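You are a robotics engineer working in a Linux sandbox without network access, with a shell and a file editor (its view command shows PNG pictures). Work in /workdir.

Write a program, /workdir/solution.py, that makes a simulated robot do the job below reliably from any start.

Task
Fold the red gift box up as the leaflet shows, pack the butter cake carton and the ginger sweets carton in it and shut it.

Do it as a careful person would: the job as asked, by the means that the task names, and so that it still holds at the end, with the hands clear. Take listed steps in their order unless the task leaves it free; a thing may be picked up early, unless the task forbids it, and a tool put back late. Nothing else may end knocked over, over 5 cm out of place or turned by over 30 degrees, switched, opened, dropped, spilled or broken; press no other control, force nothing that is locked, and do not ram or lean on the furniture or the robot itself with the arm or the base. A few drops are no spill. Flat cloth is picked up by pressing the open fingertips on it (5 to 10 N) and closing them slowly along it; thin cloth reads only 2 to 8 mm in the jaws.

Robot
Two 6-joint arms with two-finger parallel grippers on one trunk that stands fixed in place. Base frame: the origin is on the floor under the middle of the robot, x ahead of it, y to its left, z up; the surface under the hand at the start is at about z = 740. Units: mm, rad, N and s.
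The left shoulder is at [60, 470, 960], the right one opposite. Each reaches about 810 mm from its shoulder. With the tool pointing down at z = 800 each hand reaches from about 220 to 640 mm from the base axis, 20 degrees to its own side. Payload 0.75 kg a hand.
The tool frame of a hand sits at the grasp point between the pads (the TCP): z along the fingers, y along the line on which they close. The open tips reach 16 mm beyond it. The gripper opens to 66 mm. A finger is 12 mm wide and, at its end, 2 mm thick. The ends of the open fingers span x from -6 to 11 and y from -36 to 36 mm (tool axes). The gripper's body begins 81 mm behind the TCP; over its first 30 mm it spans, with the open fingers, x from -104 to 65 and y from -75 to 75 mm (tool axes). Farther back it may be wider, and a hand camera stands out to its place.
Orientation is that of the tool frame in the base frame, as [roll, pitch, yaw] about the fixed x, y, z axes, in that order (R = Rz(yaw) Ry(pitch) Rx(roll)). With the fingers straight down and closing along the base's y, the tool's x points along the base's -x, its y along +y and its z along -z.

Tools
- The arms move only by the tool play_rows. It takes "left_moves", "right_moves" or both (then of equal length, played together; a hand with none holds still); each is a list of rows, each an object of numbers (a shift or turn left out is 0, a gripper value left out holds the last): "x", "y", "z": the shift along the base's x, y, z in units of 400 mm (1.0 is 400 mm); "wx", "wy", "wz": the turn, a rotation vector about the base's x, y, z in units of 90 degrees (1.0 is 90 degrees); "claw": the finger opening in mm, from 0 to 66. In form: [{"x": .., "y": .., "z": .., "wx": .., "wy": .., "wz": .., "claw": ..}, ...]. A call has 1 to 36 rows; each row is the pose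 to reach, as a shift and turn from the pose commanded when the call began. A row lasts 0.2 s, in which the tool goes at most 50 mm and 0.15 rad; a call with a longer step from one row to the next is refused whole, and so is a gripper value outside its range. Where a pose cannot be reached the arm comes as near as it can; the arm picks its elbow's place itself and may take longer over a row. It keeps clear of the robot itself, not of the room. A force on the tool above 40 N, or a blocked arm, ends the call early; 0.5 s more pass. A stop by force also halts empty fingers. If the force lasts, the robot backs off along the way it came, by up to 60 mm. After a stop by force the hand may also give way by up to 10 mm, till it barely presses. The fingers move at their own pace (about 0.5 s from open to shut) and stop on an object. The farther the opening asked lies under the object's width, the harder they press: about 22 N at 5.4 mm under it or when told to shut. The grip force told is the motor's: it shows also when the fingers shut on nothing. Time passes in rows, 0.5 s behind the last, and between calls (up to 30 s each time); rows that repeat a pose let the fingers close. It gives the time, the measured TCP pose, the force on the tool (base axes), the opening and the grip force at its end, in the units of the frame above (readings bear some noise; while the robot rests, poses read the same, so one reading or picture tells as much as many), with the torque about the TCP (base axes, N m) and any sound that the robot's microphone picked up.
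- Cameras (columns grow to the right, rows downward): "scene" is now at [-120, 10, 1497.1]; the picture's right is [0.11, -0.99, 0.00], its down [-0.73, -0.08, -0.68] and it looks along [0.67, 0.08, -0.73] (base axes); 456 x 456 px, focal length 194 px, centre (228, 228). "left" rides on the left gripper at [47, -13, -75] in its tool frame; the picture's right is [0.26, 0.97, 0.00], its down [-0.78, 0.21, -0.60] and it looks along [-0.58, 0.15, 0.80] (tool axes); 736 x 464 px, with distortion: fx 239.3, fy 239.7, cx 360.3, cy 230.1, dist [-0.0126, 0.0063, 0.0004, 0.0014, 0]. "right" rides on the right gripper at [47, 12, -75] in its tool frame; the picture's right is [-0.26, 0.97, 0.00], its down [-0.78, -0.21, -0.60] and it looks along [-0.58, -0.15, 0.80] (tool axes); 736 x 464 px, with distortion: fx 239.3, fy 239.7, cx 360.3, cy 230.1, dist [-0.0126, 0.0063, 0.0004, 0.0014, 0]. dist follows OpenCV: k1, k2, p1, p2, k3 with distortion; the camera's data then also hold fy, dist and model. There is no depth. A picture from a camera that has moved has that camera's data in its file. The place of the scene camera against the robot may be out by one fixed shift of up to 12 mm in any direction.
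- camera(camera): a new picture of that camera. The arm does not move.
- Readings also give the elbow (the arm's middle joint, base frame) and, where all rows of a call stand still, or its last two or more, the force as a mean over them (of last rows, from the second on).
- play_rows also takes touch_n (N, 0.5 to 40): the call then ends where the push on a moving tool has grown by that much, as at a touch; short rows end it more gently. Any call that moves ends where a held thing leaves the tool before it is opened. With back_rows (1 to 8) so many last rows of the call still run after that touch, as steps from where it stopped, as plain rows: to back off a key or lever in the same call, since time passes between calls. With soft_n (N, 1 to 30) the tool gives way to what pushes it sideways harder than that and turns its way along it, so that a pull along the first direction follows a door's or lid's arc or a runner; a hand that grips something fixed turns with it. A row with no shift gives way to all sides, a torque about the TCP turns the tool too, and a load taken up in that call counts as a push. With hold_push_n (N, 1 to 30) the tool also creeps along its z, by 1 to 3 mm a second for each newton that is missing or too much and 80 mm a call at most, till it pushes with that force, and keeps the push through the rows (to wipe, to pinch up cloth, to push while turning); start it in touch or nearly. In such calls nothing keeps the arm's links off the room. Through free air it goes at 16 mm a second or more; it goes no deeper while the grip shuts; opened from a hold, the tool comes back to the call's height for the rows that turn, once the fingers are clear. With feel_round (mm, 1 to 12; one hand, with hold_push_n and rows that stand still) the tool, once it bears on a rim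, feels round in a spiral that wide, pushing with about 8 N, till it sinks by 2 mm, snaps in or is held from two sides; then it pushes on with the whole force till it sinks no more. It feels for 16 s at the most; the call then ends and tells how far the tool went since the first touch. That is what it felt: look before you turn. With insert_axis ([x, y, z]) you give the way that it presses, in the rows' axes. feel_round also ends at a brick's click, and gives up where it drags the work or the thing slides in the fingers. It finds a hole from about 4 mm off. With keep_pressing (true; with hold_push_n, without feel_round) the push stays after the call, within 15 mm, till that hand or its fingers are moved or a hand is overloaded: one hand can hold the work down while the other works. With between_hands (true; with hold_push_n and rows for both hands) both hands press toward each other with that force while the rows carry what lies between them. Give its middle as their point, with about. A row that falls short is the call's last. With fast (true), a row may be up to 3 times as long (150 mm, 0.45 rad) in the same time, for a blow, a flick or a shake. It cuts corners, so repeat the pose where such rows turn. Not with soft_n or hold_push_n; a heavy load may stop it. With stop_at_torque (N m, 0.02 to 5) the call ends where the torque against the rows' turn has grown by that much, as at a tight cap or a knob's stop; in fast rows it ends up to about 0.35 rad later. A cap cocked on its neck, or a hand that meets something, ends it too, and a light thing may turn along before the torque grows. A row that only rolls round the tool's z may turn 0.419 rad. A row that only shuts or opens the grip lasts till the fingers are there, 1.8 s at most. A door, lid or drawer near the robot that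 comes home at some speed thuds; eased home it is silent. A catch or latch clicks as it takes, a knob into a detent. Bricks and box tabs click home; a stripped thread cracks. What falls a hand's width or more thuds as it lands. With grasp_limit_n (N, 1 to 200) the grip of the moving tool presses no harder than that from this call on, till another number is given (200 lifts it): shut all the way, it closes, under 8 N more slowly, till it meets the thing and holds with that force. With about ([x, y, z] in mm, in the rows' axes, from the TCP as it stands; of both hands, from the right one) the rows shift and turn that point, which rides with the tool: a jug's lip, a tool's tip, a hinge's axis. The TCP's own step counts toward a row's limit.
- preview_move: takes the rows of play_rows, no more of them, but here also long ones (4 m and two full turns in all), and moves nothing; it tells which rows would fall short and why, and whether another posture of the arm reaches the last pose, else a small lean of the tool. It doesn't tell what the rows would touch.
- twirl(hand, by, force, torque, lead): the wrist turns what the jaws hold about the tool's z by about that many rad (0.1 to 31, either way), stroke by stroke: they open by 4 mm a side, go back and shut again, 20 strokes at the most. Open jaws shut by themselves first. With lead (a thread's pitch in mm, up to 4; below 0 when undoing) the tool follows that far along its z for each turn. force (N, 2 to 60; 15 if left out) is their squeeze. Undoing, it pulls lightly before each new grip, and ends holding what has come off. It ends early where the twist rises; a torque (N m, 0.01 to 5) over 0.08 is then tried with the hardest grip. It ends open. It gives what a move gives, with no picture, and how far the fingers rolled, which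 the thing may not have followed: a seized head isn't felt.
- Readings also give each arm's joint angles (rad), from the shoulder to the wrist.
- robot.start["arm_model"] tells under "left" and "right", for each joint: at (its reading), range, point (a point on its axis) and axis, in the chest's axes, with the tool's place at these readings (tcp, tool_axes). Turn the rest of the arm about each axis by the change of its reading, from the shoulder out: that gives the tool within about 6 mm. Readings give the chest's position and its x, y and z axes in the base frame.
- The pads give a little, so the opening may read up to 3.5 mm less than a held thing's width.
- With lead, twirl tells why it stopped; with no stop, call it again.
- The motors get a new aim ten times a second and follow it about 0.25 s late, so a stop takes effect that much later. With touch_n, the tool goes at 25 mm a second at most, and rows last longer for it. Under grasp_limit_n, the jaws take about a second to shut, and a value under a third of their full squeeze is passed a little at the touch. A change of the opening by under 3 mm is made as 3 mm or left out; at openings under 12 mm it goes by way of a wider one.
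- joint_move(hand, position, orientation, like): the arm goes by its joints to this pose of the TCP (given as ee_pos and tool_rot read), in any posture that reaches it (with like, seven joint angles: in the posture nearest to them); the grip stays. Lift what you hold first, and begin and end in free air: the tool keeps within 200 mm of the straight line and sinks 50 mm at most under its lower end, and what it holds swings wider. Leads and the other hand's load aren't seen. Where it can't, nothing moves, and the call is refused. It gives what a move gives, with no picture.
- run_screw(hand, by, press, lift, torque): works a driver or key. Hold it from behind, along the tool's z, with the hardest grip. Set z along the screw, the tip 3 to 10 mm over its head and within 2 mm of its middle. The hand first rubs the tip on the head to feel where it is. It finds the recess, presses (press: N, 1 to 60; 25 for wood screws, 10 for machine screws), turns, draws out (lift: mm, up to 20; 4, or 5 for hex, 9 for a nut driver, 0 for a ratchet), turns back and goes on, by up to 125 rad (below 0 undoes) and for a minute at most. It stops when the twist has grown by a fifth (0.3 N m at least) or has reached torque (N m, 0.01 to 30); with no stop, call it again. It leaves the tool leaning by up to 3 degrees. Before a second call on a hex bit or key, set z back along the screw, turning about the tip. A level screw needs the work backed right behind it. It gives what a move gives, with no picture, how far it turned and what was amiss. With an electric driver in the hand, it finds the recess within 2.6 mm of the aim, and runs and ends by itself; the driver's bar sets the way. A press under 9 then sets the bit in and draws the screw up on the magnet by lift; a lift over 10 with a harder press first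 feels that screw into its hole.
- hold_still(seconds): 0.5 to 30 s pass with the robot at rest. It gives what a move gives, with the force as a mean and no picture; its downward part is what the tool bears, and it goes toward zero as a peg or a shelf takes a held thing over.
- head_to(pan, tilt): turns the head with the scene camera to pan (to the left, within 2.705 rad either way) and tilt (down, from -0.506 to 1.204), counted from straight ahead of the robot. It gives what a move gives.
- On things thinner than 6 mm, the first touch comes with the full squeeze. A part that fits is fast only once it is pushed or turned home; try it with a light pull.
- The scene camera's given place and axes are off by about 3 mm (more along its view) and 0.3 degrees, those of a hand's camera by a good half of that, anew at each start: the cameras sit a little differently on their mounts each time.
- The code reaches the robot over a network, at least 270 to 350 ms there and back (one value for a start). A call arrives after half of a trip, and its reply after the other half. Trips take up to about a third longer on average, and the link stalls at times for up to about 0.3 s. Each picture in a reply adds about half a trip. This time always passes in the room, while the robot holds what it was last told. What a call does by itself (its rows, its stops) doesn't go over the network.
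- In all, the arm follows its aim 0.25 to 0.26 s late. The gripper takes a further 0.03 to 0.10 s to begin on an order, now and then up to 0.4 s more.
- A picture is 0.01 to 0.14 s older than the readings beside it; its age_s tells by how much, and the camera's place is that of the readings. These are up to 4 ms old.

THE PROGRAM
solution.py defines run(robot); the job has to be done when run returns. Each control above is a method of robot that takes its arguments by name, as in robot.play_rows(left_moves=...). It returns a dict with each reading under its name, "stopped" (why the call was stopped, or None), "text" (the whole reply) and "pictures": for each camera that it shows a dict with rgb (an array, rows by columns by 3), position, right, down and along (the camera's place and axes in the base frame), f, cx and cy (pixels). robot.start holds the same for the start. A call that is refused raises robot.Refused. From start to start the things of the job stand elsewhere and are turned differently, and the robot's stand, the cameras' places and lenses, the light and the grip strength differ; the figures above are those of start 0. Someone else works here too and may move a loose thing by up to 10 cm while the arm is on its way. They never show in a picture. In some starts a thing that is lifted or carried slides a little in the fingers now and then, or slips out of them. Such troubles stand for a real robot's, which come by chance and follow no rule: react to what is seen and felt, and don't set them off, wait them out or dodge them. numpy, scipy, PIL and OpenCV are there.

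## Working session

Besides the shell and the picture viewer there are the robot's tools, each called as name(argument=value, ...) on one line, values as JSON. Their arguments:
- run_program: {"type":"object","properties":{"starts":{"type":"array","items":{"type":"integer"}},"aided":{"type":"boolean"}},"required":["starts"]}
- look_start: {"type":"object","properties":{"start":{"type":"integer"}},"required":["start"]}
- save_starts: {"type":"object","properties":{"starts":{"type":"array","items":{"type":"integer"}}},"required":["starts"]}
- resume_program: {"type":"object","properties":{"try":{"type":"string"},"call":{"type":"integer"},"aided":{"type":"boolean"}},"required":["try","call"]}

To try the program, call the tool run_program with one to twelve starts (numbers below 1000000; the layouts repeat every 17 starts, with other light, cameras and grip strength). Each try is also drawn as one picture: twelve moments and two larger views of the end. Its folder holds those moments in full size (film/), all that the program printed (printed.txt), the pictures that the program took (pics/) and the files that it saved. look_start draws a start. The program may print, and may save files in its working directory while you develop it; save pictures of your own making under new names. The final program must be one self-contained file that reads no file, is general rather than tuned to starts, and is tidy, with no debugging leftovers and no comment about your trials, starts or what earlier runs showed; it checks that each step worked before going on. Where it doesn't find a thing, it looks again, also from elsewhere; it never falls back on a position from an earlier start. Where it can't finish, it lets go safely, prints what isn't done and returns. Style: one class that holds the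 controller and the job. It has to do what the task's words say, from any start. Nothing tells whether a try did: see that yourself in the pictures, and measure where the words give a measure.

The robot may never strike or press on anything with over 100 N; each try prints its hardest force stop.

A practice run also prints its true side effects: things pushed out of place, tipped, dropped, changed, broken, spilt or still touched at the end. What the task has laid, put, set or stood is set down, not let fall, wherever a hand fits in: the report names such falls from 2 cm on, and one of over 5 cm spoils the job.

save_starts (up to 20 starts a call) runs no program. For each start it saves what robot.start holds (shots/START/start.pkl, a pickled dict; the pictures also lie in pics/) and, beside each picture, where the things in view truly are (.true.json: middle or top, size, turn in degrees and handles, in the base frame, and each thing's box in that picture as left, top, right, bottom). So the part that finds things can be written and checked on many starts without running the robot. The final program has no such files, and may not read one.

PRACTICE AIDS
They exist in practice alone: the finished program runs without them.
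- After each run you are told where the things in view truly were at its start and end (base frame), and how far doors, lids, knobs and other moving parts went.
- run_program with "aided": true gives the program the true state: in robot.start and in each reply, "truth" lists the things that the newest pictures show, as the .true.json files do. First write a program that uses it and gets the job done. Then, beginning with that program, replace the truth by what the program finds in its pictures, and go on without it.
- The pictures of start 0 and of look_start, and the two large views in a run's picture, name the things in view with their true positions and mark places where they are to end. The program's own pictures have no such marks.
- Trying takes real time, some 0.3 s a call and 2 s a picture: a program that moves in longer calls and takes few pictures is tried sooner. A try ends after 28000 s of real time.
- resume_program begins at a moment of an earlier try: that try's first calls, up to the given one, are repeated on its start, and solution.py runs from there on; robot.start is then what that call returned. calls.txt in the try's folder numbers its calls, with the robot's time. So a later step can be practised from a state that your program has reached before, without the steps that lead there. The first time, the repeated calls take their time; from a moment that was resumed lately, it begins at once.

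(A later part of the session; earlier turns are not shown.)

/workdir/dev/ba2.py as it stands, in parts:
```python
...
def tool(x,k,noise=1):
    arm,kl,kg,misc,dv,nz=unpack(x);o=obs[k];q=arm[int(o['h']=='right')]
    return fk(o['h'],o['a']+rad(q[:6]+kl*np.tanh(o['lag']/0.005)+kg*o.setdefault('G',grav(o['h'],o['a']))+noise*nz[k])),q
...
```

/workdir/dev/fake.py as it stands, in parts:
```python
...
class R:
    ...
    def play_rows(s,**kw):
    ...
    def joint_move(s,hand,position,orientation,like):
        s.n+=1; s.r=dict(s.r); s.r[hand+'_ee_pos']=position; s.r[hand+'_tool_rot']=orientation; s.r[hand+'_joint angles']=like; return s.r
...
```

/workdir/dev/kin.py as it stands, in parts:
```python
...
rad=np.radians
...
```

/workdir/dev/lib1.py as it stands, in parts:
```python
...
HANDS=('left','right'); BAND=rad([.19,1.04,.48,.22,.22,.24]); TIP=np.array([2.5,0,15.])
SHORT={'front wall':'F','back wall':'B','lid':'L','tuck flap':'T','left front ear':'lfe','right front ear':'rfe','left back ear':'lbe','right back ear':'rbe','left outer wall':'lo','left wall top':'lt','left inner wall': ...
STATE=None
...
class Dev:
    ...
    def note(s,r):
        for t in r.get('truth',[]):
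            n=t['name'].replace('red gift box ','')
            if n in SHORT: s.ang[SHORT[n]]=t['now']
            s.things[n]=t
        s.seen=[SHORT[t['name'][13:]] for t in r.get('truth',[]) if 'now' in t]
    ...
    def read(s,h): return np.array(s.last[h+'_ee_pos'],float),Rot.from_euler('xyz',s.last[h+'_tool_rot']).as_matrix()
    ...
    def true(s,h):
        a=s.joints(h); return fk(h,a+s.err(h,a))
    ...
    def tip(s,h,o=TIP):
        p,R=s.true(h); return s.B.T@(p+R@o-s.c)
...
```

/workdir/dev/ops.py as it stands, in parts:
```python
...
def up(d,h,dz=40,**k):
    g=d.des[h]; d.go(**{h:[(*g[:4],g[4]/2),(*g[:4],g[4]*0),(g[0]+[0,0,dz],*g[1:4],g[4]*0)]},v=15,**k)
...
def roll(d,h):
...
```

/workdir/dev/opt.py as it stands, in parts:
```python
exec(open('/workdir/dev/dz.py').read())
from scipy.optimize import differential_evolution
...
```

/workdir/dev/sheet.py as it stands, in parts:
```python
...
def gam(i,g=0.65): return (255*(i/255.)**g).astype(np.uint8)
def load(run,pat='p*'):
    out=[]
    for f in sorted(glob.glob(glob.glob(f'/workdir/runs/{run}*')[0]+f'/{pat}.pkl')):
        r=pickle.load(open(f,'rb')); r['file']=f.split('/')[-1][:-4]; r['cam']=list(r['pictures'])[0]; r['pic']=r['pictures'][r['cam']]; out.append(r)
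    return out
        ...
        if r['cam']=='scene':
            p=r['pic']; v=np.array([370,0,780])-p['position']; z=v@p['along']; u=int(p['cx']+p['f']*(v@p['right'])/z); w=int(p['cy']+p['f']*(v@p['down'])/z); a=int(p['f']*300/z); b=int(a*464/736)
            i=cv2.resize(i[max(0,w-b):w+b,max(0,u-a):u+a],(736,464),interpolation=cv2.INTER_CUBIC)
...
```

View /tmp/a.png

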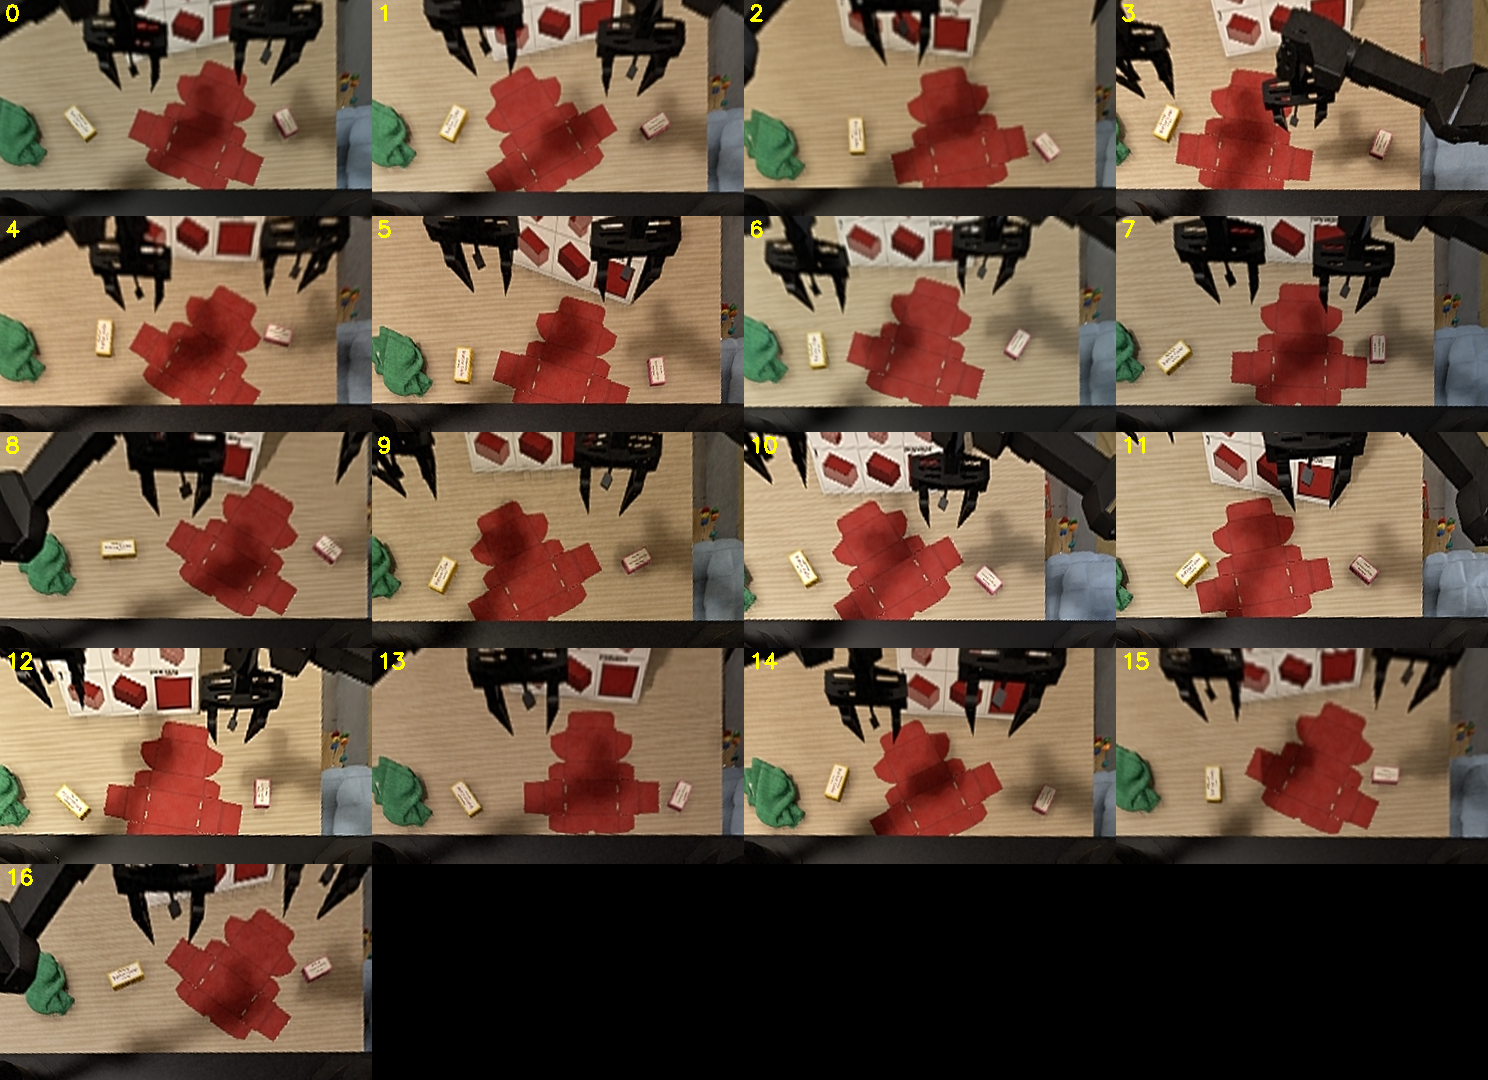

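```bash
mkdir -p /workdir/src; cd /workdir/src; cat > a_geometry.py <<'E'
"""Folds the red gift box, packs the two cartons in it and shuts it.

Lengths are in mm, forces in N, fold and hand angles in degrees, joint angles in rad.
Box frame: origin on the table under the middle of the box's floor, x to the box's right,
y toward the lid, z up. Moves are written for the left hand and mirrored for the right.
"""
import re
from collections import namedtuple
from functools import lru_cache, partial

import cv2
import numpy as np
from scipy.optimize import least_squares
from scipy.spatial.transform import Rotation

TABLE = 740.0
HANDS = ("left", "right")
OTHER = {"left": "right", "right": "left"}
SIGN = {"left": -1, "right": 1}
UP = np.array([0.0, 0.0, 1.0])
NOTHING = np.zeros(3)


# ---------------------------------------------------------------- rotations

def cos_sin(degrees):
    return np.cos(np.radians(degrees)), np.sin(np.radians(degrees))


def rot_x(degrees):
    c, s = cos_sin(degrees)
    return np.array([[1, 0, 0], [0, c, -s], [0, s, c]])


def rot_y(degrees):
    c, s = cos_sin(degrees)
    return np.array([[c, 0, s], [0, 1, 0], [-s, 0, c]])


def rot_z(degrees):
    c, s = cos_sin(degrees)
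    return np.array([[c, -s, 0], [s, c, 0], [0, 0, 1]])


def to_vector(matrix):
    return Rotation.from_matrix(matrix).as_rotvec()


def to_matrix(vector):
    return Rotation.from_rotvec(vector).as_matrix()


def aim(heading, tilt, roll=0):
    """Tool axes with the fingers leant from straight down toward a heading; at roll 0 the camera is underneath."""
    return rot_z(heading) @ rot_y(180 - tilt) @ rot_z(roll)


def blend(table, at):
    """Interpolates the rows of a table by its first column."""
    table = np.array(table, float)
    return [np.interp(at, table[:, 0], column) for column in table.T[1:]]


# ---------------------------------------------------------------- the arms

SHOULDER = {"left": np.array([60.0, 470.0, 960.0]), "right": np.array([60.0, -470.0, 960.0])}
UPPER_ARM = np.array([59.55, 0.0, 300.0])
FOREARM = 300.0
WRIST_TO_TCP = 199.74
JOINT_MIN = np.radians([-175, -104, 20, -175, -105, -175])
JOINT_MAX = np.radians([175, 70, 178, 175, 126, 175])
STIFFNESS = np.array([90, 180, 270, 90, 70, 25.0])  # N m per rad
DEAD_BAND = np.radians([0.19, 1.04, 0.48, 0.22, 0.22, 0.24])  # friction leaves a joint this short of its command
DROOP = np.radians([0, 1.15, -0.24, 0, -0.04, 0])
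DROOP_PER_NM = np.radians([0, 0, 0.2, 0.43, 0.38, 0.2])
FLEX_PER_NM = np.radians([0, -0.02, 0.26, -0.15, -0.14, -0.08])  # true angle minus reading


def chain(hand, joints):
    """Points and axes of the six joints, the TCP and the tool axes."""
    links = (NOTHING, UPPER_ARM, FOREARM * UP, NOTHING, NOTHING, WRIST_TO_TCP * UP)
    point, frame, points, axes = SHOULDER[hand], np.eye(3), [], []
    for angle, about, link in zip(np.degrees(joints), (2, 1, 1, 2, 1, 2), links):
        points.append(point)
        axes.append(frame[:, about])
        frame = frame @ (rot_z if about == 2 else rot_y)(angle)
        point = point + frame @ link
    return np.array(points), np.array(axes), point, frame


def forward(hand, joints):
    return chain(hand, joints)[2:]


def postures(hand, tcp, axes):
    """The two sets of joint angles that reach a tool pose."""
    wrist = tcp - axes[:, 2] * WRIST_TO_TCP - SHOULDER[hand]
    upper, crank = np.linalg.norm(UPPER_ARM), np.arctan2(UPPER_ARM[0], UPPER_ARM[2])
    elbow = np.arccos(np.clip((wrist @ wrist - upper ** 2 - FOREARM ** 2) / (2 * upper * FOREARM), -1, 1))
    swing = np.arctan2(wrist[1], wrist[0])
    lift = (np.arctan2(np.hypot(*wrist[:2]), wrist[2])
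            - np.arctan2(FOREARM * np.sin(elbow), upper + FOREARM * np.cos(elbow)))
    rest = (rot_z(np.degrees(swing)) @ rot_y(np.degrees(lift + elbow))).T @ axes
    bend = np.arccos(np.clip(rest[2, 2], -1, 1))
    return [np.array([swing, lift - crank, elbow + crank, np.arctan2(s * rest[1, 2], s * rest[0, 2]),
                      s * bend, np.arctan2(s * rest[2, 1], -s * rest[2, 0])]) for s in (1, -1)]


def nearest_posture(hand, tcp, axes, joints):
    options = [q + np.round((joints - q) / (2 * np.pi)) * 2 * np.pi for q in postures(hand, tcp, axes)]
    return min(options, key=lambda q: np.abs(q - joints).sum())


def joint_margin(joints):
    return min((joints - JOINT_MIN).min(), (JOINT_MAX - joints).min())


def weight_torque(hand, joints):
    points, axes, _, frame = chain(hand, joints)
    masses = ((0.8, (points[1] + 2 * points[2]) / 3, 1), (0.7, (points[2] + points[3]) / 2, 2),
              (0.85, points[3] + frame @ [-15, 0, 85], 5))
    return sum(-9.81e-3 * kg * np.cross(axes, centre - points)[:, 2] * (np.arange(6) <= last)
               for kg, centre, last in masses)


# ---------------------------------------------------------------- the hands

TIP = np.array([2.5, 0.0, 15.0])

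# A hand's goal in the base frame: the tool point `pivot` lies at `point` and pushes with `force`.
Pose = namedtuple("Pose", "point axes claw pivot force")


def tcp_of(pose):
    return pose.point - pose.axes @ pose.pivot


def corners(xs, ys, zs):
    return np.array([(x, y, z) for x in xs for y in ys for z in zs], float)


def finger_section(claw, finger, depth, count=2):
    """Points across a finger (+1 or -1 on the tool's y) at some depth behind its tip."""
    low, high, pad, back = blend([(0, -2.5, 8.5, 0, 1), (48, -23, 20, 3, 21), (68, -31, 24, 3, 26),
                                  (90, -35, 25, 3, 26)], depth)
    return corners(np.linspace(low, high, count), finger * (claw / 2 + np.linspace(pad, back, count)),
                   [TIP[2] - depth])


@lru_cache(maxsize=None)
def finger_points(claw, finger):
    """Points of one finger (or of both, with finger 0), counted from the fingertip."""
    sections = [finger_section(claw, f, depth, 5) for f in (1, -1) if finger in (0, f) for depth in range(0, 91, 3)]
    return np.vstack(sections) - TIP - [0, finger * claw / 2, 0]


def arm_hulls(hand, joints, claw):
    """Convex point sets that enclose the hand and the forearm."""
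    points, axes, tcp, frame = chain(hand, joints)
    parts = [finger_points(round(claw), f) + TIP + [0, f * claw / 2, 0] for f in (1, -1)]
    parts += [corners((-35, 25), (-75, 75), (-100, -75)), corners((-35, 30), (-32, 32), (-230, -100)),
              corners((25, 66), (-28, 28), (-100, -68)), corners((-110, -35), (-21, 21), (-140, -95))]
    across = corners((-35, 35), (-35, 35), [0]) @ [axes[2], np.cross(axes[2], axes[3]), NOTHING]
    return [part @ frame.T + tcp for part in parts] + [np.vstack([points[2] + across, points[3] + across])]


# ---------------------------------------------------------------- the box

HALF_CARD = 1.5
LID_HINGE, TUCK_HINGE, INNER_HINGE = 119.6, 229.6, 163.1

# A panel of the flat blank; its hinge lies `offset` from the middle along `outward`.
Panel = namedtuple("Panel", "parent outward offset outline")


def blank_panels():
    def across(parent, side, offset, half):
        return Panel(parent, np.array([0, side, 0]), offset, np.array(half + [(-x, y) for x, y in half[::-1]]))

    panels = {
        "floor": across(None, 0, 0, [(93.3, -56.5), (93.3, 56.5)]),
        "front": across("floor", -1, 56.5, [(4, -109.3), (9, -113.2), (11, -119.5), (90, -119.5), (90, -56.5)]),
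        "back": across("floor", 1, 56.5, [(90, 56.5), (90, LID_HINGE)]),
        "lid": across("back", 1, LID_HINGE, [(82, LID_HINGE), (82, TUCK_HINGE)]),
        "tuck": across("lid", 1, TUCK_HINGE, [(76.8, TUCK_HINGE), (76.8, 267.4), (70.4, 278), (59.4, 283.6)]),
    }
    ear = [(90, 58), (137, 58), (141.8, 63), (141.8, 101), (117, 115), (90, 116.8)]
    wing = [(82, 122.5), (90, 123.3), (100.3, 127.1), (114.5, 138.7), (126.1, 153.7), (135, 167.8), (135, 202.3),
            (82, 221)]
    for side in HANDS:
        for name, parent, outline in (
                ("front ear", "front", [(x, -y) for x, y in ear[::-1]]),
                ("back ear", "back", ear),
                ("outer", "floor", [(93.3, -56.6), (156.3, -56.6), (156.3, 56.6), (93.3, 56.6)]),
                ("top", f"{side} outer", [(156.3, -53.4), (INNER_HINGE, -53.4), (INNER_HINGE, 53.4), (156.3, 53.4)]),
                ("inner", f"{side} top", [(INNER_HINGE, -53.4), (223.4, -50.5), (223.4, 50.5), (INNER_HINGE, 53.4)]),
                ("wing", "lid", wing)):
            sign = SIGN[side]
            mirrored = np.array([(sign * x, y) for x, y in outline][::sign])
            panels[f"{side} {name}"] = Panel(parent, np.array([sign, 0, 0]), outline[0][0], mirrored)
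    return panels


PANELS = blank_panels()
FOLDS = [name for name in PANELS if name != "floor"]


def folded(state):
    """Each panel's (axes, shift) from the flat blank; in the base frame if the state has x, y and yaw."""
    origin = [state["x"], state["y"], TABLE] if "x" in state else NOTHING
    places = {"floor": (rot_z(state.get("yaw", 0)), origin + HALF_CARD * UP)}
    for name in FOLDS:
        panel, angle = PANELS[name], state.get(name, 0)
        turn = rot_x(angle * panel.outward[1]) if panel.outward[1] else rot_y(-angle * panel.outward[0])
        axes, shift = places[panel.parent]
        hinge = panel.outward * panel.offset
        places[name] = axes @ turn, shift + axes @ (hinge - turn @ hinge)
    return places


def outside(name, folds, x, y):
    """Where a point on the outer face of the flat blank lies after folding."""
    axes, shift = folded(folds)[name]
    return axes @ [x, y, -HALF_CARD] + shift


def against(name, folds, x, y, tool, claw=0, finger=0, gap=0):
    """The fingertip's place near (x, y) at which the finger just meets a panel's outer face, and the way it pushes."""
    axes, shift = folded(folds)[name]
    points = finger_points(round(claw), finger) @ tool.T @ axes + [x, y, 0]
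    outline = PANELS[name].outline
    edges, spokes = np.roll(outline, -1, 0) - outline, points[:, None, :2] - outline
    over = (edges[:, 0] * spokes[..., 1] >= edges[:, 1] * spokes[..., 0]).all(1)
    return axes @ [x, y, -HALF_CARD - points[over, 2].max() - gap] + shift, axes[:, 2]


def box_shapes(state):
    return [PANELS[name].outline @ axes[:, :2].T + shift for name, (axes, shift) in folded(state).items()]


def rim_samples():
    """Points along all panel edges: the panel's number, the flat place and the flat outward normal."""
    samples = []
    for number, panel in enumerate(PANELS.values()):
        for a, b in zip(panel.outline, np.roll(panel.outline, -1, 0)):
            length = np.linalg.norm(b - a)
            along, count = (b - a) / length, int((length - 4) / 4)
            samples += [(number, [*(a + along * (2 + (length - 4) * (i + 0.5) / count)), 0], [along[1], -along[0], 0])
                        for i in range(count)]
    return [np.array(column) for column in zip(*samples)]


RIM_PANEL, RIM_POINT, RIM_NORMAL = rim_samples()


def rim(state):
    """The edge samples' places and their panels' axes."""
    axes, shifts = (np.array(column)[RIM_PANEL] for column in zip(*folded(state).values()))
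    return np.einsum("nij,nj->ni", axes, RIM_POINT) + shifts, axes


E
cat > b_vision.py <<'E'
# ---------------------------------------------------------------- pictures

Camera = namedtuple("Camera", "lens position axes")

# What a picture says about a thing: its colour's strength, where it is, and where it surely is not.
View = namedtuple("View", "camera tint thing clear")


def camera_of(picture):
    u, _, v = np.linalg.svd(np.array([picture["right"], picture["down"], picture["along"]]).T)
    return Camera(picture, np.array(picture["position"], float), u @ v)


def nudged(camera, change):
    return Camera(camera.lens, camera.position + change[:3], to_matrix(np.radians(change[3:])) @ camera.axes)


def difference(camera, other):
    return np.r_[camera.position - other.position, np.degrees(to_vector(camera.axes @ other.axes.T))]


def depth_of(camera, points):
    return (points - camera.position) @ camera.axes[:, 2]


def project(camera, points):
    lens, local = camera.lens, (points - camera.position) @ camera.axes
    x, y = (local[..., i] / np.maximum(local[..., 2], 2) for i in (0, 1))
    if "dist" in lens:
        k1, k2, p1, p2, k3 = lens["dist"]
        r = np.minimum(x * x + y * y, 5)
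        gain = 1 + r * (k1 + r * (k2 + r * k3)) + 2 * np.clip(p1 * y + p2 * x, -0.02, 0.02)
        x, y = x * gain + p2 * r, y * gain + p1 * r
    return np.stack([lens["cx"] + lens["f"] * x, lens["cy"] + lens.get("fy", lens["f"]) * y], -1) - 0.5


def silhouette(camera, shapes, shrink=1):
    """Mask of convex point sets as a camera sees them."""
    height, width = camera.lens["rgb"].shape[:2]
    mask = np.zeros((height // shrink, width // shrink), np.uint8)
    points = np.vstack(shapes)
    pixels = np.round(((project(camera, points) + 0.5) / shrink - 0.5) * 16).astype(np.int32)
    cuts = np.cumsum([len(shape) for shape in shapes])[:-1]
    for shape, ahead in zip(np.split(pixels, cuts), np.split(depth_of(camera, points) > 8, cuts)):
        if ahead.sum() > 2:
            cv2.fillConvexPoly(mask, cv2.convexHull(shape[ahead]), 1, shift=4)
    return mask


def grown(mask, pixels):
    return cv2.dilate(mask.astype(np.uint8), cv2.getStructuringElement(cv2.MORPH_ELLIPSE, (2 * pixels + 1,) * 2)) > 0


def sample(image, pixels, how=cv2.INTER_NEAREST):
    pixels = pixels.astype(np.float32)
    return cv2.remap(image.astype(np.float32), pixels[..., 0], pixels[..., 1], how)


def balanced(rgb):
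    """The picture's channels, scaled so that the wooden table top reads 1 in each."""
    image = rgb.astype(np.float32)
    r, g, b = image.transpose(2, 0, 1)
    wood = (g > 60) & (r > 1.02 * g) & (r < 1.5 * g) & (b > 0.55 * g) & (b < 0.88 * g) & (r < 253)
    level = np.median(image[wood], 0) if wood.sum() > 500 else np.array([190, 160, 120], np.float32)
    return (image / level).transpose(2, 0, 1)


def card_view(camera, hidden):
    r, g, b = balanced(camera.lens["rgb"])
    redness = (r - g) / (r + g + 0.12)
    card = (redness > 0.24) & ~hidden
    return View(camera, r - g, card, (redness < 0.14) & (g > 0.22) & ~hidden)


def misfit(views, shapes_of, shrink):
    """A cost of a state: the area where its shapes cover clear ground, less that where they cover the thing."""
    scores = []
    for view in views:
        scale = shrink if "dist" in view.camera.lens else 1
        score = view.clear.astype(np.float32) - view.thing
        size = (score.shape[1] // scale, score.shape[0] // scale)
        scores.append((view.camera, scale, cv2.resize(score, size, interpolation=cv2.INTER_AREA)))

    def cost(state):
        shapes = shapes_of(state)
        return sum(score[silhouette(camera, shapes, scale) > 0].sum() for camera, scale, score in scores)
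    return cost


def descend(cost, state, steps, rounds=(1, 1, 0.5, 0.5, 0.25)):
    """Lowers a cost by trying steps of one value of the state after another."""
    best = cost(state)
    for scale in rounds:
        for key, step in steps.items():
            for trial in [{**state, key: state[key] + n * step * scale} for n in (-1, 1, -2, 2, -3, 3)]:
                value = cost(trial) if key not in PANELS or -30 <= trial[key] <= 135 else np.inf
                if value < best:
                    best, state = value, trial
    return state


def edge_offsets(view, pixels, normals, reach):
    """How far along each normal the card's edge lies in the picture, and whether one was found."""
    steps = np.arange(-reach - 3, reach + 3.1, 0.5)
    line = pixels[:, None] + normals[:, None] * steps[:, None]
    card, clear = sample(view.thing, line) > 0, sample(view.clear, line) > 0
    tint = sample(view.tint, line, cv2.INTER_LINEAR)
    crossing = card[:, :-12] & card[:, 2:-10] & clear[:, 10:-2] & clear[:, 12:]
    fall = np.where(crossing, tint[:, 4:-8] - tint[:, 8:-4], -1) / (1 + (steps[6:-6] / (reach + 3)) ** 2)
    best, rows = fall.argmax(1), np.arange(len(pixels))
    profile = tint[rows[:, None], best[:, None] + np.arange(13)]
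    inner, outer = profile[:, :2].mean(1, keepdims=True), profile[:, -2:].mean(1, keepdims=True)
    covered = np.clip((profile - outer) / np.maximum(inner - outer, 1e-3), -0.2, 1.2)
    return steps[best + 6] + (covered.sum(1) - 6.5) * 0.5, fall[rows, best] > 0


def edge_equations(view, camera, state, reach):
    """The outline samples found in a view: their numbers, places, pixel gradients and pixel misses."""
    points, axes = rim(state)
    facing = np.sign(((camera.position - points) * axes[..., 2]).sum(1))
    points = points + HALF_CARD * facing[:, None] * axes[..., 2]
    outward = np.einsum("nij,nj->ni", axes, RIM_NORMAL)
    pixels = project(camera, points)
    slopes = np.stack([project(camera, points + step) - pixels for step in 0.1 * np.eye(3)], -1) / 0.1
    tangents = np.einsum("nij,nj->ni", slopes, np.cross(axes[..., 2], outward))
    normals = tangents[:, ::-1] * [1, -1] / (np.linalg.norm(tangents, axis=1, keepdims=True) + 1e-9)
    normals *= np.sign(np.einsum("ni,nij,nj->n", normals, slopes, outward))[:, None]
    covered = sample(silhouette(camera, box_shapes(state)), pixels[:, None] + normals[:, None] * [[2.5], [4], [-2.5]])
    offsets, found = edge_offsets(view, pixels, normals, reach)
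    used = np.flatnonzero(found & (covered == [0, 0, 1]).all(1) & (depth_of(camera, points) > 30))
    return used, points[used], np.einsum("ni,nij->nj", normals, slopes)[used], offsets[used]


def fit_outline(views, guess, spread, camera_spread, reaches):
    """Fits the box's state and the cameras' poses to the card's outline.

    Returns the state, the cameras, and the information matrix of the fitted values and then the poses.
    """
    keys, state, cameras = list(spread), dict(guess), [view.camera for view in views]
    weight = 1 / np.r_[list(spread.values()), np.tile(np.repeat(camera_spread, 3), len(views))] ** 2
    for reach in reaches:
        moved = np.concatenate([[state[key] - guess[key] for key in keys]]
                               + [difference(camera, view.camera) for camera, view in zip(cameras, views)])
        information, pull = np.diag(weight), -weight * moved
        origin = rim(state)[0]
        motions = [(rim({**state, key: state[key] + 0.1})[0] - origin) / 0.1 for key in keys]
        for number, (view, camera) in enumerate(zip(views, cameras)):
            span = reach if "dist" in camera.lens else max(2, reach // 3)
            used, points, gradients, misses = edge_equations(view, camera, state, span)
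            rows, first = np.zeros((len(used), len(weight))), len(keys) + 6 * number
            for column, motion in enumerate(motions):
                rows[:, column] = (gradients * motion[used]).sum(1)
            rows[:, first:first + 6] = -np.c_[gradients, np.radians(np.cross(points - camera.position, gradients))]
            noise = 0.4 ** 2 + 0.5 ** 2 * (gradients ** 2).sum(1)
            trust = 0.25 / noise / (1 + misses ** 2 / (2 * noise + (span / 4) ** 2)) ** 2
            information += rows.T @ (rows * trust[:, None])
            pull += rows.T @ (trust * misses)
        change = np.linalg.solve(information, pull)
        state.update({key: state[key] + step for key, step in zip(keys, change)})
        cameras = [nudged(camera, step) for camera, step in zip(cameras, change[len(keys):].reshape(-1, 6))]
    return state, cameras, information


def agreement(views, shapes):
    """The share of the shapes' visible area that shows the thing's colour, in the view where it is least."""
    masks = [silhouette(view.camera, shapes) > 0 for view in views]
    counts = [(view.thing[mask].sum(), view.clear[mask].sum()) for view, mask in zip(views, masks)]
    return min([right / (right + wrong) for right, wrong in counts if right + wrong > 40], default=0)


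# A map of the table top from above.
CELL = 4
GROUND = np.stack(np.meshgrid(np.arange(120, 840, CELL), np.arange(-700, 700, CELL), [TABLE], indexing="ij"), -1)[:, :, 0]


def ground_mask(shapes):
    mask = np.zeros(GROUND.shape[:2], np.uint8)
    for shape in shapes:
        cells = (shape[:, 1::-1] - GROUND[0, 0, 1::-1]) / CELL
        cv2.fillConvexPoly(mask, cv2.convexHull(np.round(cells * 16).astype(np.int32)), 1, shift=4)
    return mask > 0


def search_table(view, shapes_of, state, yaws):
    """Finds the place and turn on the table at which a thing best explains a view from afar."""
    pixels, eye = project(view.camera, GROUND), view.camera.position
    score = sample(view.thing, pixels) - sample(view.clear, pixels)
    anchor = np.array(GROUND.shape[:2]) // 2
    middle, found = GROUND[tuple(anchor)], []
    for yaw in yaws:
        shapes = shapes_of({**state, "x": middle[0], "y": middle[1], "yaw": yaw})
        stamp = ground_mask([eye + (s - eye) * (TABLE - eye[2]) / (s[:, 2:] - eye[2]) for s in shapes])
        match = cv2.filter2D(score, -1, stamp.astype(np.float32), anchor=(int(anchor[1]), int(anchor[0])),
                             borderType=cv2.BORDER_CONSTANT)
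        x, y, _ = GROUND[np.unravel_index(match.argmax(), match.shape)]
        found.append((match.max(), x, y, yaw))
    return {**state, **dict(zip(("x", "y", "yaw"), max(found)[1:]))}


E
mkdir -p ../t; cat > ../t/common.py <<'E'
import sys,glob,pickle,json,time,os
sys.path.insert(0,'/workdir/dev')
exec(open('/workdir/src/a_geometry.py').read()+open('/workdir/src/b_vision.py').read())
from sheet import sheet,gam,load
np.set_printoptions(suppress=True,linewidth=200,precision=1)
def key_of(n):
    n=n.replace('red gift box ','')
    for a,b in((' wall top',' top'),(' wall',''),(' flap',''),('lid wing','wing')): n=n.replace(a,b)
    return n
def true_state(truth,state=None):
    s=dict(state or dict.fromkeys(FOLDS,0))
    for t in truth:
        if t['name']=='red gift box': s.update(x=t['centre'][0],y=t['centre'][1],yaw=t['yaw'])
        elif 'now' in t: s[key_of(t['name'])]=t['now']
    return s
def draw(camera,shapes,zoom=1,color=(0,255,255),im=None):
    if im is None: im=cv2.resize(gam(camera.lens['rgb']),None,fx=zoom,fy=zoom,interpolation=cv2.INTER_CUBIC)
    for s in shapes:
        if depth_of(camera,s).min()>5:
            p=np.round(((project(camera,s)+.5)*zoom-.5)*16).astype(np.int32)
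            cv2.polylines(im,[cv2.convexHull(p)],True,color,1,cv2.LINE_AA,4)
    return im
E
cd ../t; cat > t1.py <<'E'
from common import *
for n in range(17):
    s=pickle.load(open(f'../shots/{n}/start.pkl','rb')); cam=camera_of(s['pictures']['scene']); t0=time.time()
    T=true_state(json.load(open(f'../shots/{n}/pics/000_scene.true.json'))['things'])
    v=card_view(cam,np.zeros((456,456),bool))
    st=search_table(v,box_shapes,dict.fromkeys(FOLDS,0),range(-270,90,6))
    st,_,I=fit_outline([v],st,dict(x=30,y=30,yaw=10),(.01,.001),(12,9,6,6))
    print(n,np.array([st[k]-T[k] for k in('x','y','yaw')]),round(agreement([v],box_shapes(st)),2),round(time.time()-t0,1),end=' | ')
E
python3 t1.py
```

```text
0 [ 0.1 -3.   0.5] 0.96 0.4 | 1 [-6.9  2.2  0.3] 0.96 0.4 | 2 [ 3.  -2.4  0.4] 0.96 0.4 | 3 [ 0.4  3.4 -0.7] 0.93 0.4 | 4 [ 2.4 -2.6  0.4] 0.95 0.4 | 5 [0.9 2.8 0. ] 0.86 0.4 | 6 [-0.5  3.4  0.6] 0.97 0.4 | 7 [-3.8  7.3 -0.3] 0.98 0.4 | 8 [ 9.3 -4.   0.1] 0.98 0.4 | 9 [ 0.9  1.9 -0.3] 0.94 0.4 | 10 [ 1.8 11.8  0. ] 0.91 0.4 | 11 [ 7.3 -3.4  0.1] 0.94 0.4 | 12 [ 6.7 -0.6 -0.1] 0.88 0.4 | 13 [6.  1.3 0.2] 0.97 0.4 | 14 [-1.1  1.8  0.1] 0.9 0.4 | 15 [ 1.5  3.8 -0.3] 0.96 0.4 | 16 [ 0.   6.5 -0.1] 0.96 0.4 | 
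```

```bash
cd /workdir/src; cat > c_motion.py <<'E'
# ---------------------------------------------------------------- the job

def require(condition, problem):
    if not condition:
        raise RuntimeError(problem)


def between(a, b, share):
    """The pose part of the way from one to another, with the second one's pivot going straight."""
    start = tcp_of(a) + a.axes @ b.pivot
    axes = to_matrix(to_vector(b.axes @ a.axes.T) * share) @ a.axes
    return Pose(start + (b.point - start) * share, axes, a.claw + (b.claw - a.claw) * share, b.pivot,
                a.force + (b.force - a.force) * share)


def corrected(camera, hand, joints, offsets):
    """A hand camera's true pose, given the arm's joint offsets and then those of the camera's mount."""
    tcp, axes = forward(hand, joints)
    mount = nudged(Camera(camera.lens, (camera.position - tcp) @ axes, axes.T @ camera.axes), offsets[6:])
    tcp, axes = forward(hand, joints + np.radians(offsets[:6]) + FLEX_PER_NM * weight_torque(hand, joints))
    return Camera(camera.lens, tcp + axes @ mount.position, axes @ mount.axes)


class GiftBoxJob:
    def __init__(self, robot):
        self.robot = robot
        self.reading = robot.start
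        self.offsets = {"left": np.zeros(12), "right": np.zeros(12), "scene": np.zeros(6)}
        self.slack = {hand: np.zeros(6) for hand in HANDS}
        self.trim = {hand: np.zeros(6) for hand in HANDS}
        self.joints, self.command, self.goal = {}, {}, {}
        self.box = {**dict.fromkeys(FOLDS, 0.0), "x": 380.0, "y": 0.0, "yaw": -90.0}
        self.cartons = {}
        self.carrying = False
        self.clicks = 0
        self.take_stock()

    # ------------------------------------------------------------ moving the arms

    def read_joints(self, hand):
        sign = SIGN[hand]
        return np.array(self.reading[f"{hand}_joint angles"])[[0, 1, 3, 4, 5, 6]] * [sign, 1, 1, sign, 1, sign]

    def reading_error(self, hand, joints):
        return np.radians(self.offsets[hand][:6]) + FLEX_PER_NM * weight_torque(hand, joints)

    def true_joints(self, hand):
        joints = self.read_joints(hand)
        return joints + self.reading_error(hand, joints)

    def opening(self, hand):
        return self.reading[f"{hand}_gripper_width"]

    def take_stock(self):
        """Takes the measured poses as commands and goals, as the robot does after a stop."""
        for hand in HANDS:
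            self.command[hand] = (np.array(self.reading[f"{hand}_ee_pos"], float),
                                  Rotation.from_euler("xyz", self.reading[f"{hand}_tool_rot"]).as_matrix())
            self.joints[hand] = self.true_joints(hand)
            tcp, axes = forward(hand, self.joints[hand])
            self.goal[hand] = Pose(tcp + axes @ TIP, axes, self.opening(hand), TIP, NOTHING)

    def order(self, hand, joints, force=NOTHING):
        """The joint command that brings the soft, rubbing joints to the given angles and makes the tip push."""
        self.slack[hand] = np.clip(self.slack[hand] + (joints - self.joints[hand]) / np.radians(0.2), -1, 1)
        self.joints[hand] = joints
        points, axes, tcp, frame = chain(hand, joints)
        push = np.cross(axes, tcp + frame @ TIP - points) @ force / 1000 / STIFFNESS
        droop = DROOP + DROOP_PER_NM * weight_torque(hand, joints)
        wanted = joints - self.reading_error(hand, joints) + DEAD_BAND * self.slack[hand] - droop + self.trim[hand]
        return np.clip(wanted + push, JOINT_MIN + 0.005, JOINT_MAX - 0.005)

    def pose(self, hand, point, axes, claw=0, finger=0, force=NOTHING, reach=None):
        """A goal for a fingertip (0: between them) from the left hand's version in the box frame."""
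        mirror = np.array([1, -SIGN[hand], 1])
        frame = rot_z(self.box["yaw"]) * [-SIGN[hand], 1, 1]
        pivot = TIP + [0, finger * (claw if reach is None else reach) / 2, 0]
        return Pose(frame @ point + [self.box["x"], self.box["y"], TABLE], frame @ axes * mirror, claw,
                    pivot * mirror, frame @ force)

    def go(self, hand, poses, pace=20, **options):
        """Moves a hand through poses, by `pace` mm a row at most; the other hand keeps its pose and its push."""
        rows = []
        for pose in poses:
            last = self.goal[hand]
            turn = np.linalg.norm(to_vector(pose.axes @ last.axes.T))
            count = int(max(np.linalg.norm(tcp_of(pose) - tcp_of(last)) / pace, turn / min(0.1, pace / 100))) + 1
            for step in (between(last, pose, (i + 1) / count) for i in range(count)):
                joints = nearest_posture(hand, tcp_of(step), step.axes, self.joints[hand])
                if joint_margin(joints) < -0.1:
                    self.take_stock()
                    raise RuntimeError(f"the {hand} hand cannot reach")
                rows.append((*forward(hand, self.order(hand, joints, step.force)), step.claw))
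            self.goal[hand] = pose
        self.play(hand, rows, options)
        goal = self.goal[hand]
        self.joints[hand] = nearest_posture(hand, tcp_of(goal), goal.axes, self.read_joints(hand))

    def play(self, hand, rows, options):
        interruptions = 0
        while rows:
            (tcp, axes), short = self.command[hand], []
            for (p, r), (q, s, claw) in zip([(tcp, axes)] + [row[:2] for row in rows], rows):
                turn = to_vector(s @ r.T)
                count = int(max(np.linalg.norm(q - p) / 48, np.linalg.norm(turn) / 0.145)) + 1
                short += [(p + (q - p) * f, to_matrix(turn * f) @ r, claw) for f in np.arange(1, count + 1) / count]
            numbers = [np.r_[(p - tcp) / 400, to_vector(r @ axes.T) / (np.pi / 2), np.clip(claw, 0, 66)].tolist()
                       for p, r, claw in short[:36]]
            moves = [dict(zip(("x", "y", "z", "wx", "wy", "wz", "claw"), row)) for row in numbers]
            self.reading = self.robot.play_rows(**{f"{hand}_moves": moves}, **options)
            self.command[hand], rows = short[len(moves) - 1][:2], short[len(moves):]
            self.clicks += len(re.findall("heard:.*click", self.reading["text"]))
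            if self.reading["stopped"]:
                goals, joints = dict(self.goal), dict(self.joints)
                self.take_stock()
                row = re.search(r"row (\d+)[^\n]*left the tool", self.reading["text"])
                interruptions += 1
                require(row and not self.carrying and interruptions < 6, f"the {hand} hand was stopped")
                self.go(OTHER[hand], [goals[OTHER[hand]]])
                self.goal, self.joints, rows = goals, joints, short[int(row[1]) - 1:]

    def settle(self, hand, within=1.5):
        """Takes out what is left of a hand's miss, in free air."""
        for _ in range(2):
            goal, joints = self.goal[hand], self.true_joints(hand)
            tcp, axes = forward(hand, joints)
            if np.linalg.norm(tcp + axes @ goal.pivot - goal.point) < within:
                return
            miss = np.clip(self.joints[hand] - joints, -0.02, 0.02)
            self.trim[hand] += 0.7 * miss * (miss * self.slack[hand] > 0)
            self.joints[hand] = joints
            self.go(hand, [goal])

    def travel(self, hand, pose, onward=()):
        """Goes to a pose in free air by the joints, in the posture that best suits the poses to come."""
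        def merit(joints):
            change, margins = np.abs(joints - self.joints[hand]).sum(), [joint_margin(joints), 0.15]
            for later in onward:
                joints = nearest_posture(hand, tcp_of(later), later.axes, joints)
                margins.append(joint_margin(joints))
            return min(margins) - 0.001 * change

        self.trim[hand] = np.zeros(6)
        self.swing(hand, max(postures(hand, tcp_of(pose), pose.axes), key=merit))
        claw, self.goal[hand] = self.goal[hand].claw, pose
        if abs(claw - pose.claw) > 3:
            self.go(hand, [pose])

    def swing(self, hand, target, splits=3):
        """A joint move, cut into pieces where the fingertips would stray from the straight line."""
        def tip(joints):
            tcp, axes = forward(hand, joints)
            return tcp + axes @ TIP

        middle, line = (self.joints[hand] + target) / 2, (tip(self.joints[hand]) + tip(target)) / 2
        if splits and np.linalg.norm(tip(middle) - line) > 25:
            for _ in range(10):
                points, axes, _, _ = chain(hand, middle)
                slope = np.cross(axes, tip(middle) - points)[:3]
                middle[:3] += slope @ np.linalg.solve(slope.T @ slope + 400 * np.eye(3), line - tip(middle))
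                middle = np.clip(middle, JOINT_MIN + 0.1, JOINT_MAX - 0.05)
            self.swing(hand, middle, splits - 1)
            self.swing(hand, target, splits - 1)
            return
        joints, sign = self.order(hand, target), SIGN[hand]
        tcp, axes = self.command[hand] = forward(hand, joints)
        try:
            self.reading = self.robot.joint_move(
                hand=hand, position=tcp.tolist(), orientation=Rotation.from_matrix(axes).as_euler("xyz").tolist(),
                like=np.insert(joints * [sign, 1, 1, sign, 1, sign], 2, 0).tolist())
            arrived = not self.reading["stopped"] and np.abs(self.read_joints(hand) - joints)[[0, 1, 2, 4]].max() < 0.2
        except self.robot.Refused:
            arrived = False
        if not arrived:
            self.take_stock()
            raise RuntimeError(f"the {hand} arm did not get through")

    def shift(self, hand, by, pace=15):
        """Takes the push off a hand and moves it by a step given in the box frame, for the left hand."""
        goal = self.goal[hand]
        step = self.pose(hand, NOTHING, np.eye(3), force=by).force
        self.go(hand, [goal._replace(force=goal.force / 2), goal._replace(force=NOTHING),
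                       goal._replace(point=goal.point + step, force=NOTHING)], pace)

E
cat > ../t/devtail.py <<'E'


import pickle, base64, time, traceback, sys, zlib
np.set_printoptions(suppress=True, linewidth=220, precision=1)
STATE = None
def log(*a):
    with open('log.txt', 'a') as f: print(*a, file=f)
def key_of(n):
    n = n.replace('red gift box ', '')
    for a, b in ((' wall top', ' top'), (' wall', ''), (' flap', ''), ('lid wing', 'wing')): n = n.replace(a, b)
    return n
def short(k): return k[0].upper() if ' ' not in k and k in PANELS else k if ' ' not in k else ''.join(w[0] for w in k.split())
class Spy:
    def __init__(s, robot):
        s.robot = robot; s.start = robot.start; s.Refused = robot.Refused; s.calls = 0; s.job = None
        s.true = {**dict.fromkeys(FOLDS, 0), 'x': 0, 'y': 0, 'yaw': 0, 'tilt': 0}; s.told = dict(s.true); s.things = {}; s.fresh = set(); s.note(robot.start)
    def note(s, r):
        s.fresh = set()
        for t in r.get('truth', []):
            if t['name'] == 'red gift box': s.true.update(x=t['centre'][0], y=t['centre'][1], yaw=t['yaw'], tilt=t['tilt'])
            elif 'now' in t: s.true[key_of(t['name'])] = t['now']; s.fresh.add(key_of(t['name']))
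            else: s.things[t['name']] = t
    def news(s):
        c = [k for k in s.true if abs(s.true[k] - s.told[k]) > 1.4]; s.told.update({k: s.true[k] for k in c})
        return ' '.join(f'{short(k)}={s.true[k]:.0f}' for k in c)
    def __getattr__(s, name):
        def f(**kw):
            try: r = getattr(s.robot, name)(**kw)
            except s.Refused as e: s.calls += 1; log(s.calls, 'REFUSED', name, str(e)[:160]); raise
            s.calls += 1; s.note(r)
            if name == 'camera':
                p = r['pictures'][kw['camera']]; j = s.job
                pickle.dump(dict(pictures=r['pictures'], true=dict(s.true), things=dict(s.things), last=j.reading, box=dict(j.box), offsets=j.offsets), open(f"p{s.calls:03d}_{kw['camera']}.pkl", 'wb'))
            else:
                extra = [l[:130] for l in r['text'].split('\n') if not l.startswith(('left_', 'right_', 'time', 'chest', 'head', 'left joints', 'right joints', 'stops so far'))]
                if extra: log(s.calls, '!!', name, extra)
            return r
        return f
class Dev(GiftBoxJob):
    def __init__(s, robot):
        spy = Spy(robot); super().__init__(spy); spy.job = s
        if STATE:
            a, b = pickle.loads(zlib.decompress(base64.b64decode(STATE))); s.__dict__.update(a); spy.__dict__.update(b); s.goal = {h: Pose(*g) for h, g in s.goal.items()}
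    def save(s):
        a = {k: v for k, v in s.__dict__.items() if k not in ('robot', 'views')}; a['goal'] = {h: tuple(g) for h, g in s.goal.items()}
        a['reading'] = {k: v for k, v in s.reading.items() if k not in ('pictures', 'truth')}
        open(f's{s.robot.calls:03d}.st', 'wb').write(zlib.compress(pickle.dumps((a, {k: getattr(s.robot, k) for k in ('calls', 'true', 'told', 'things')}))))
    def where(s):
        f = sys._getframe(2)
        while f.f_code.co_name in ('shift', '<lambda>', 'settle'): f = f.f_back
        return f.f_code.co_name
    def go(s, hand, poses, pace=20, **o):
        w = s.where()
        try: super().go(hand, poses, pace, **o)
        finally:
            g = s.goal[hand]; p, R = forward(hand, s.true_joints(hand)); B = rot_z(s.box['yaw']) * [-SIGN[hand], 1, 1]; t = p + R @ g.pivot
            i = lambda v: ','.join(f'{x:.0f}'.replace('-0', '0') for x in v)
            log(s.robot.calls, w, hand[0].upper(), i((t - [s.box['x'], s.box['y'], TABLE]) @ B), 'e' + i((t - g.point) @ B), 'F' + i(np.array(s.reading[hand + '_contact_force']) @ B), f'c{s.opening(hand):.0f}', '|', s.robot.news())
        s.save()
    def travel(s, hand, pose, onward=()):
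        super().travel(hand, pose, onward); n = s.robot.news(); s.save()
        if n: log(s.robot.calls, s.where(), 'TRAVEL', hand, n)
E
cat > ../t/mk.sh <<'E'
#!/bin/bash
# mk.sh exp.py [run call]
cd /workdir; cat src/[a-y]_*.py t/devtail.py > solution.py
if [ -n "$2" ]; then echo "STATE='$(base64 -w0 $(ls -d runs/$2*)/s$(printf %03d $3).st)'" >> solution.py; fi
cat t/$1 >> solution.py; python3 -m py_compile solution.py; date
E
chmod +x ../t/mk.sh; cat > ../t/x1.py <<'E'
def run(robot):
    j=Dev(robot); r=j.robot; rng=np.random.default_rng(3); c=np.array([r.true['x']+40,r.true['y'],740.])
    home=lambda h:j.pose(h,[-290,0,190],aim(0,40),66)
    for h in HANDS: j.travel(h,home(h))
    r.head_to(pan=0,tilt=1.0); r.camera(camera='scene')
    for h in HANDS:
        r.camera(camera=h); L=[]
        while len(L)<22:
            R=aim(rng.uniform(-180,180),rng.uniform(0,80),rng.uniform(-180,180)); look=R@[rng.uniform(-.5,0),rng.uniform(-.8,.8),1]; look/=np.linalg.norm(look)
            if look[2]>-.6: continue
            p=c-look*rng.uniform(180,330)-R@[47,0,-75]; q=postures(h,p,R)[int(len(L)>17)]
            if joint_margin(q)<.15 or abs(q[4])<.25: continue
            P=np.vstack(arm_hulls(h,q,66))
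            if P[:,2].min()<800 or P[:,0].max()>540 or ((P[:,0]<200)&(P[:,2]<860)).any() or (P[:,1]*SIGN[h]).max()>200: continue
            L.append(q)
        for q in sorted(L,key=lambda q:(q[4]<0,q[5])):
            j.swing(h,q); t=j.reading['time']; r.camera(camera=h); log(r.calls,t,np.degrees(j.true_joints(h)-q))
        j.travel(h,home(h))
        j.box.update(x=r.true['x']+20,y=r.true['y'])
        for o in((0,14,-90),(0,50,-90),(0,45,0),(73,8,180),(90,14,-90)):
            Q=lambda z,N=0:j.pose(h,[-60,0,z],aim(*o),0,force=[0,0,-N])
            j.travel(h,Q(110)); j.go(h,[Q(20)])
            for z in(14,8,2,-4,-10,-16):
                j.go(h,[Q(z)],3); p,R=forward(h,j.true_joints(h)); e=(p+R@TIP)[2]-740-z
                pickle.dump(dict(h=h,o=o,z=z,e=e,last=j.reading),open(f't{r.calls:03d}.pkl','wb'))
                if e>5: break
            j.go(h,[Q(110)])
        j.box.update(x=380,y=0); j.travel(h,home(h))
    r.camera(camera='scene')
E
cd ..; t/mk.sh x1.py
```

```text
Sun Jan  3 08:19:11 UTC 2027
```

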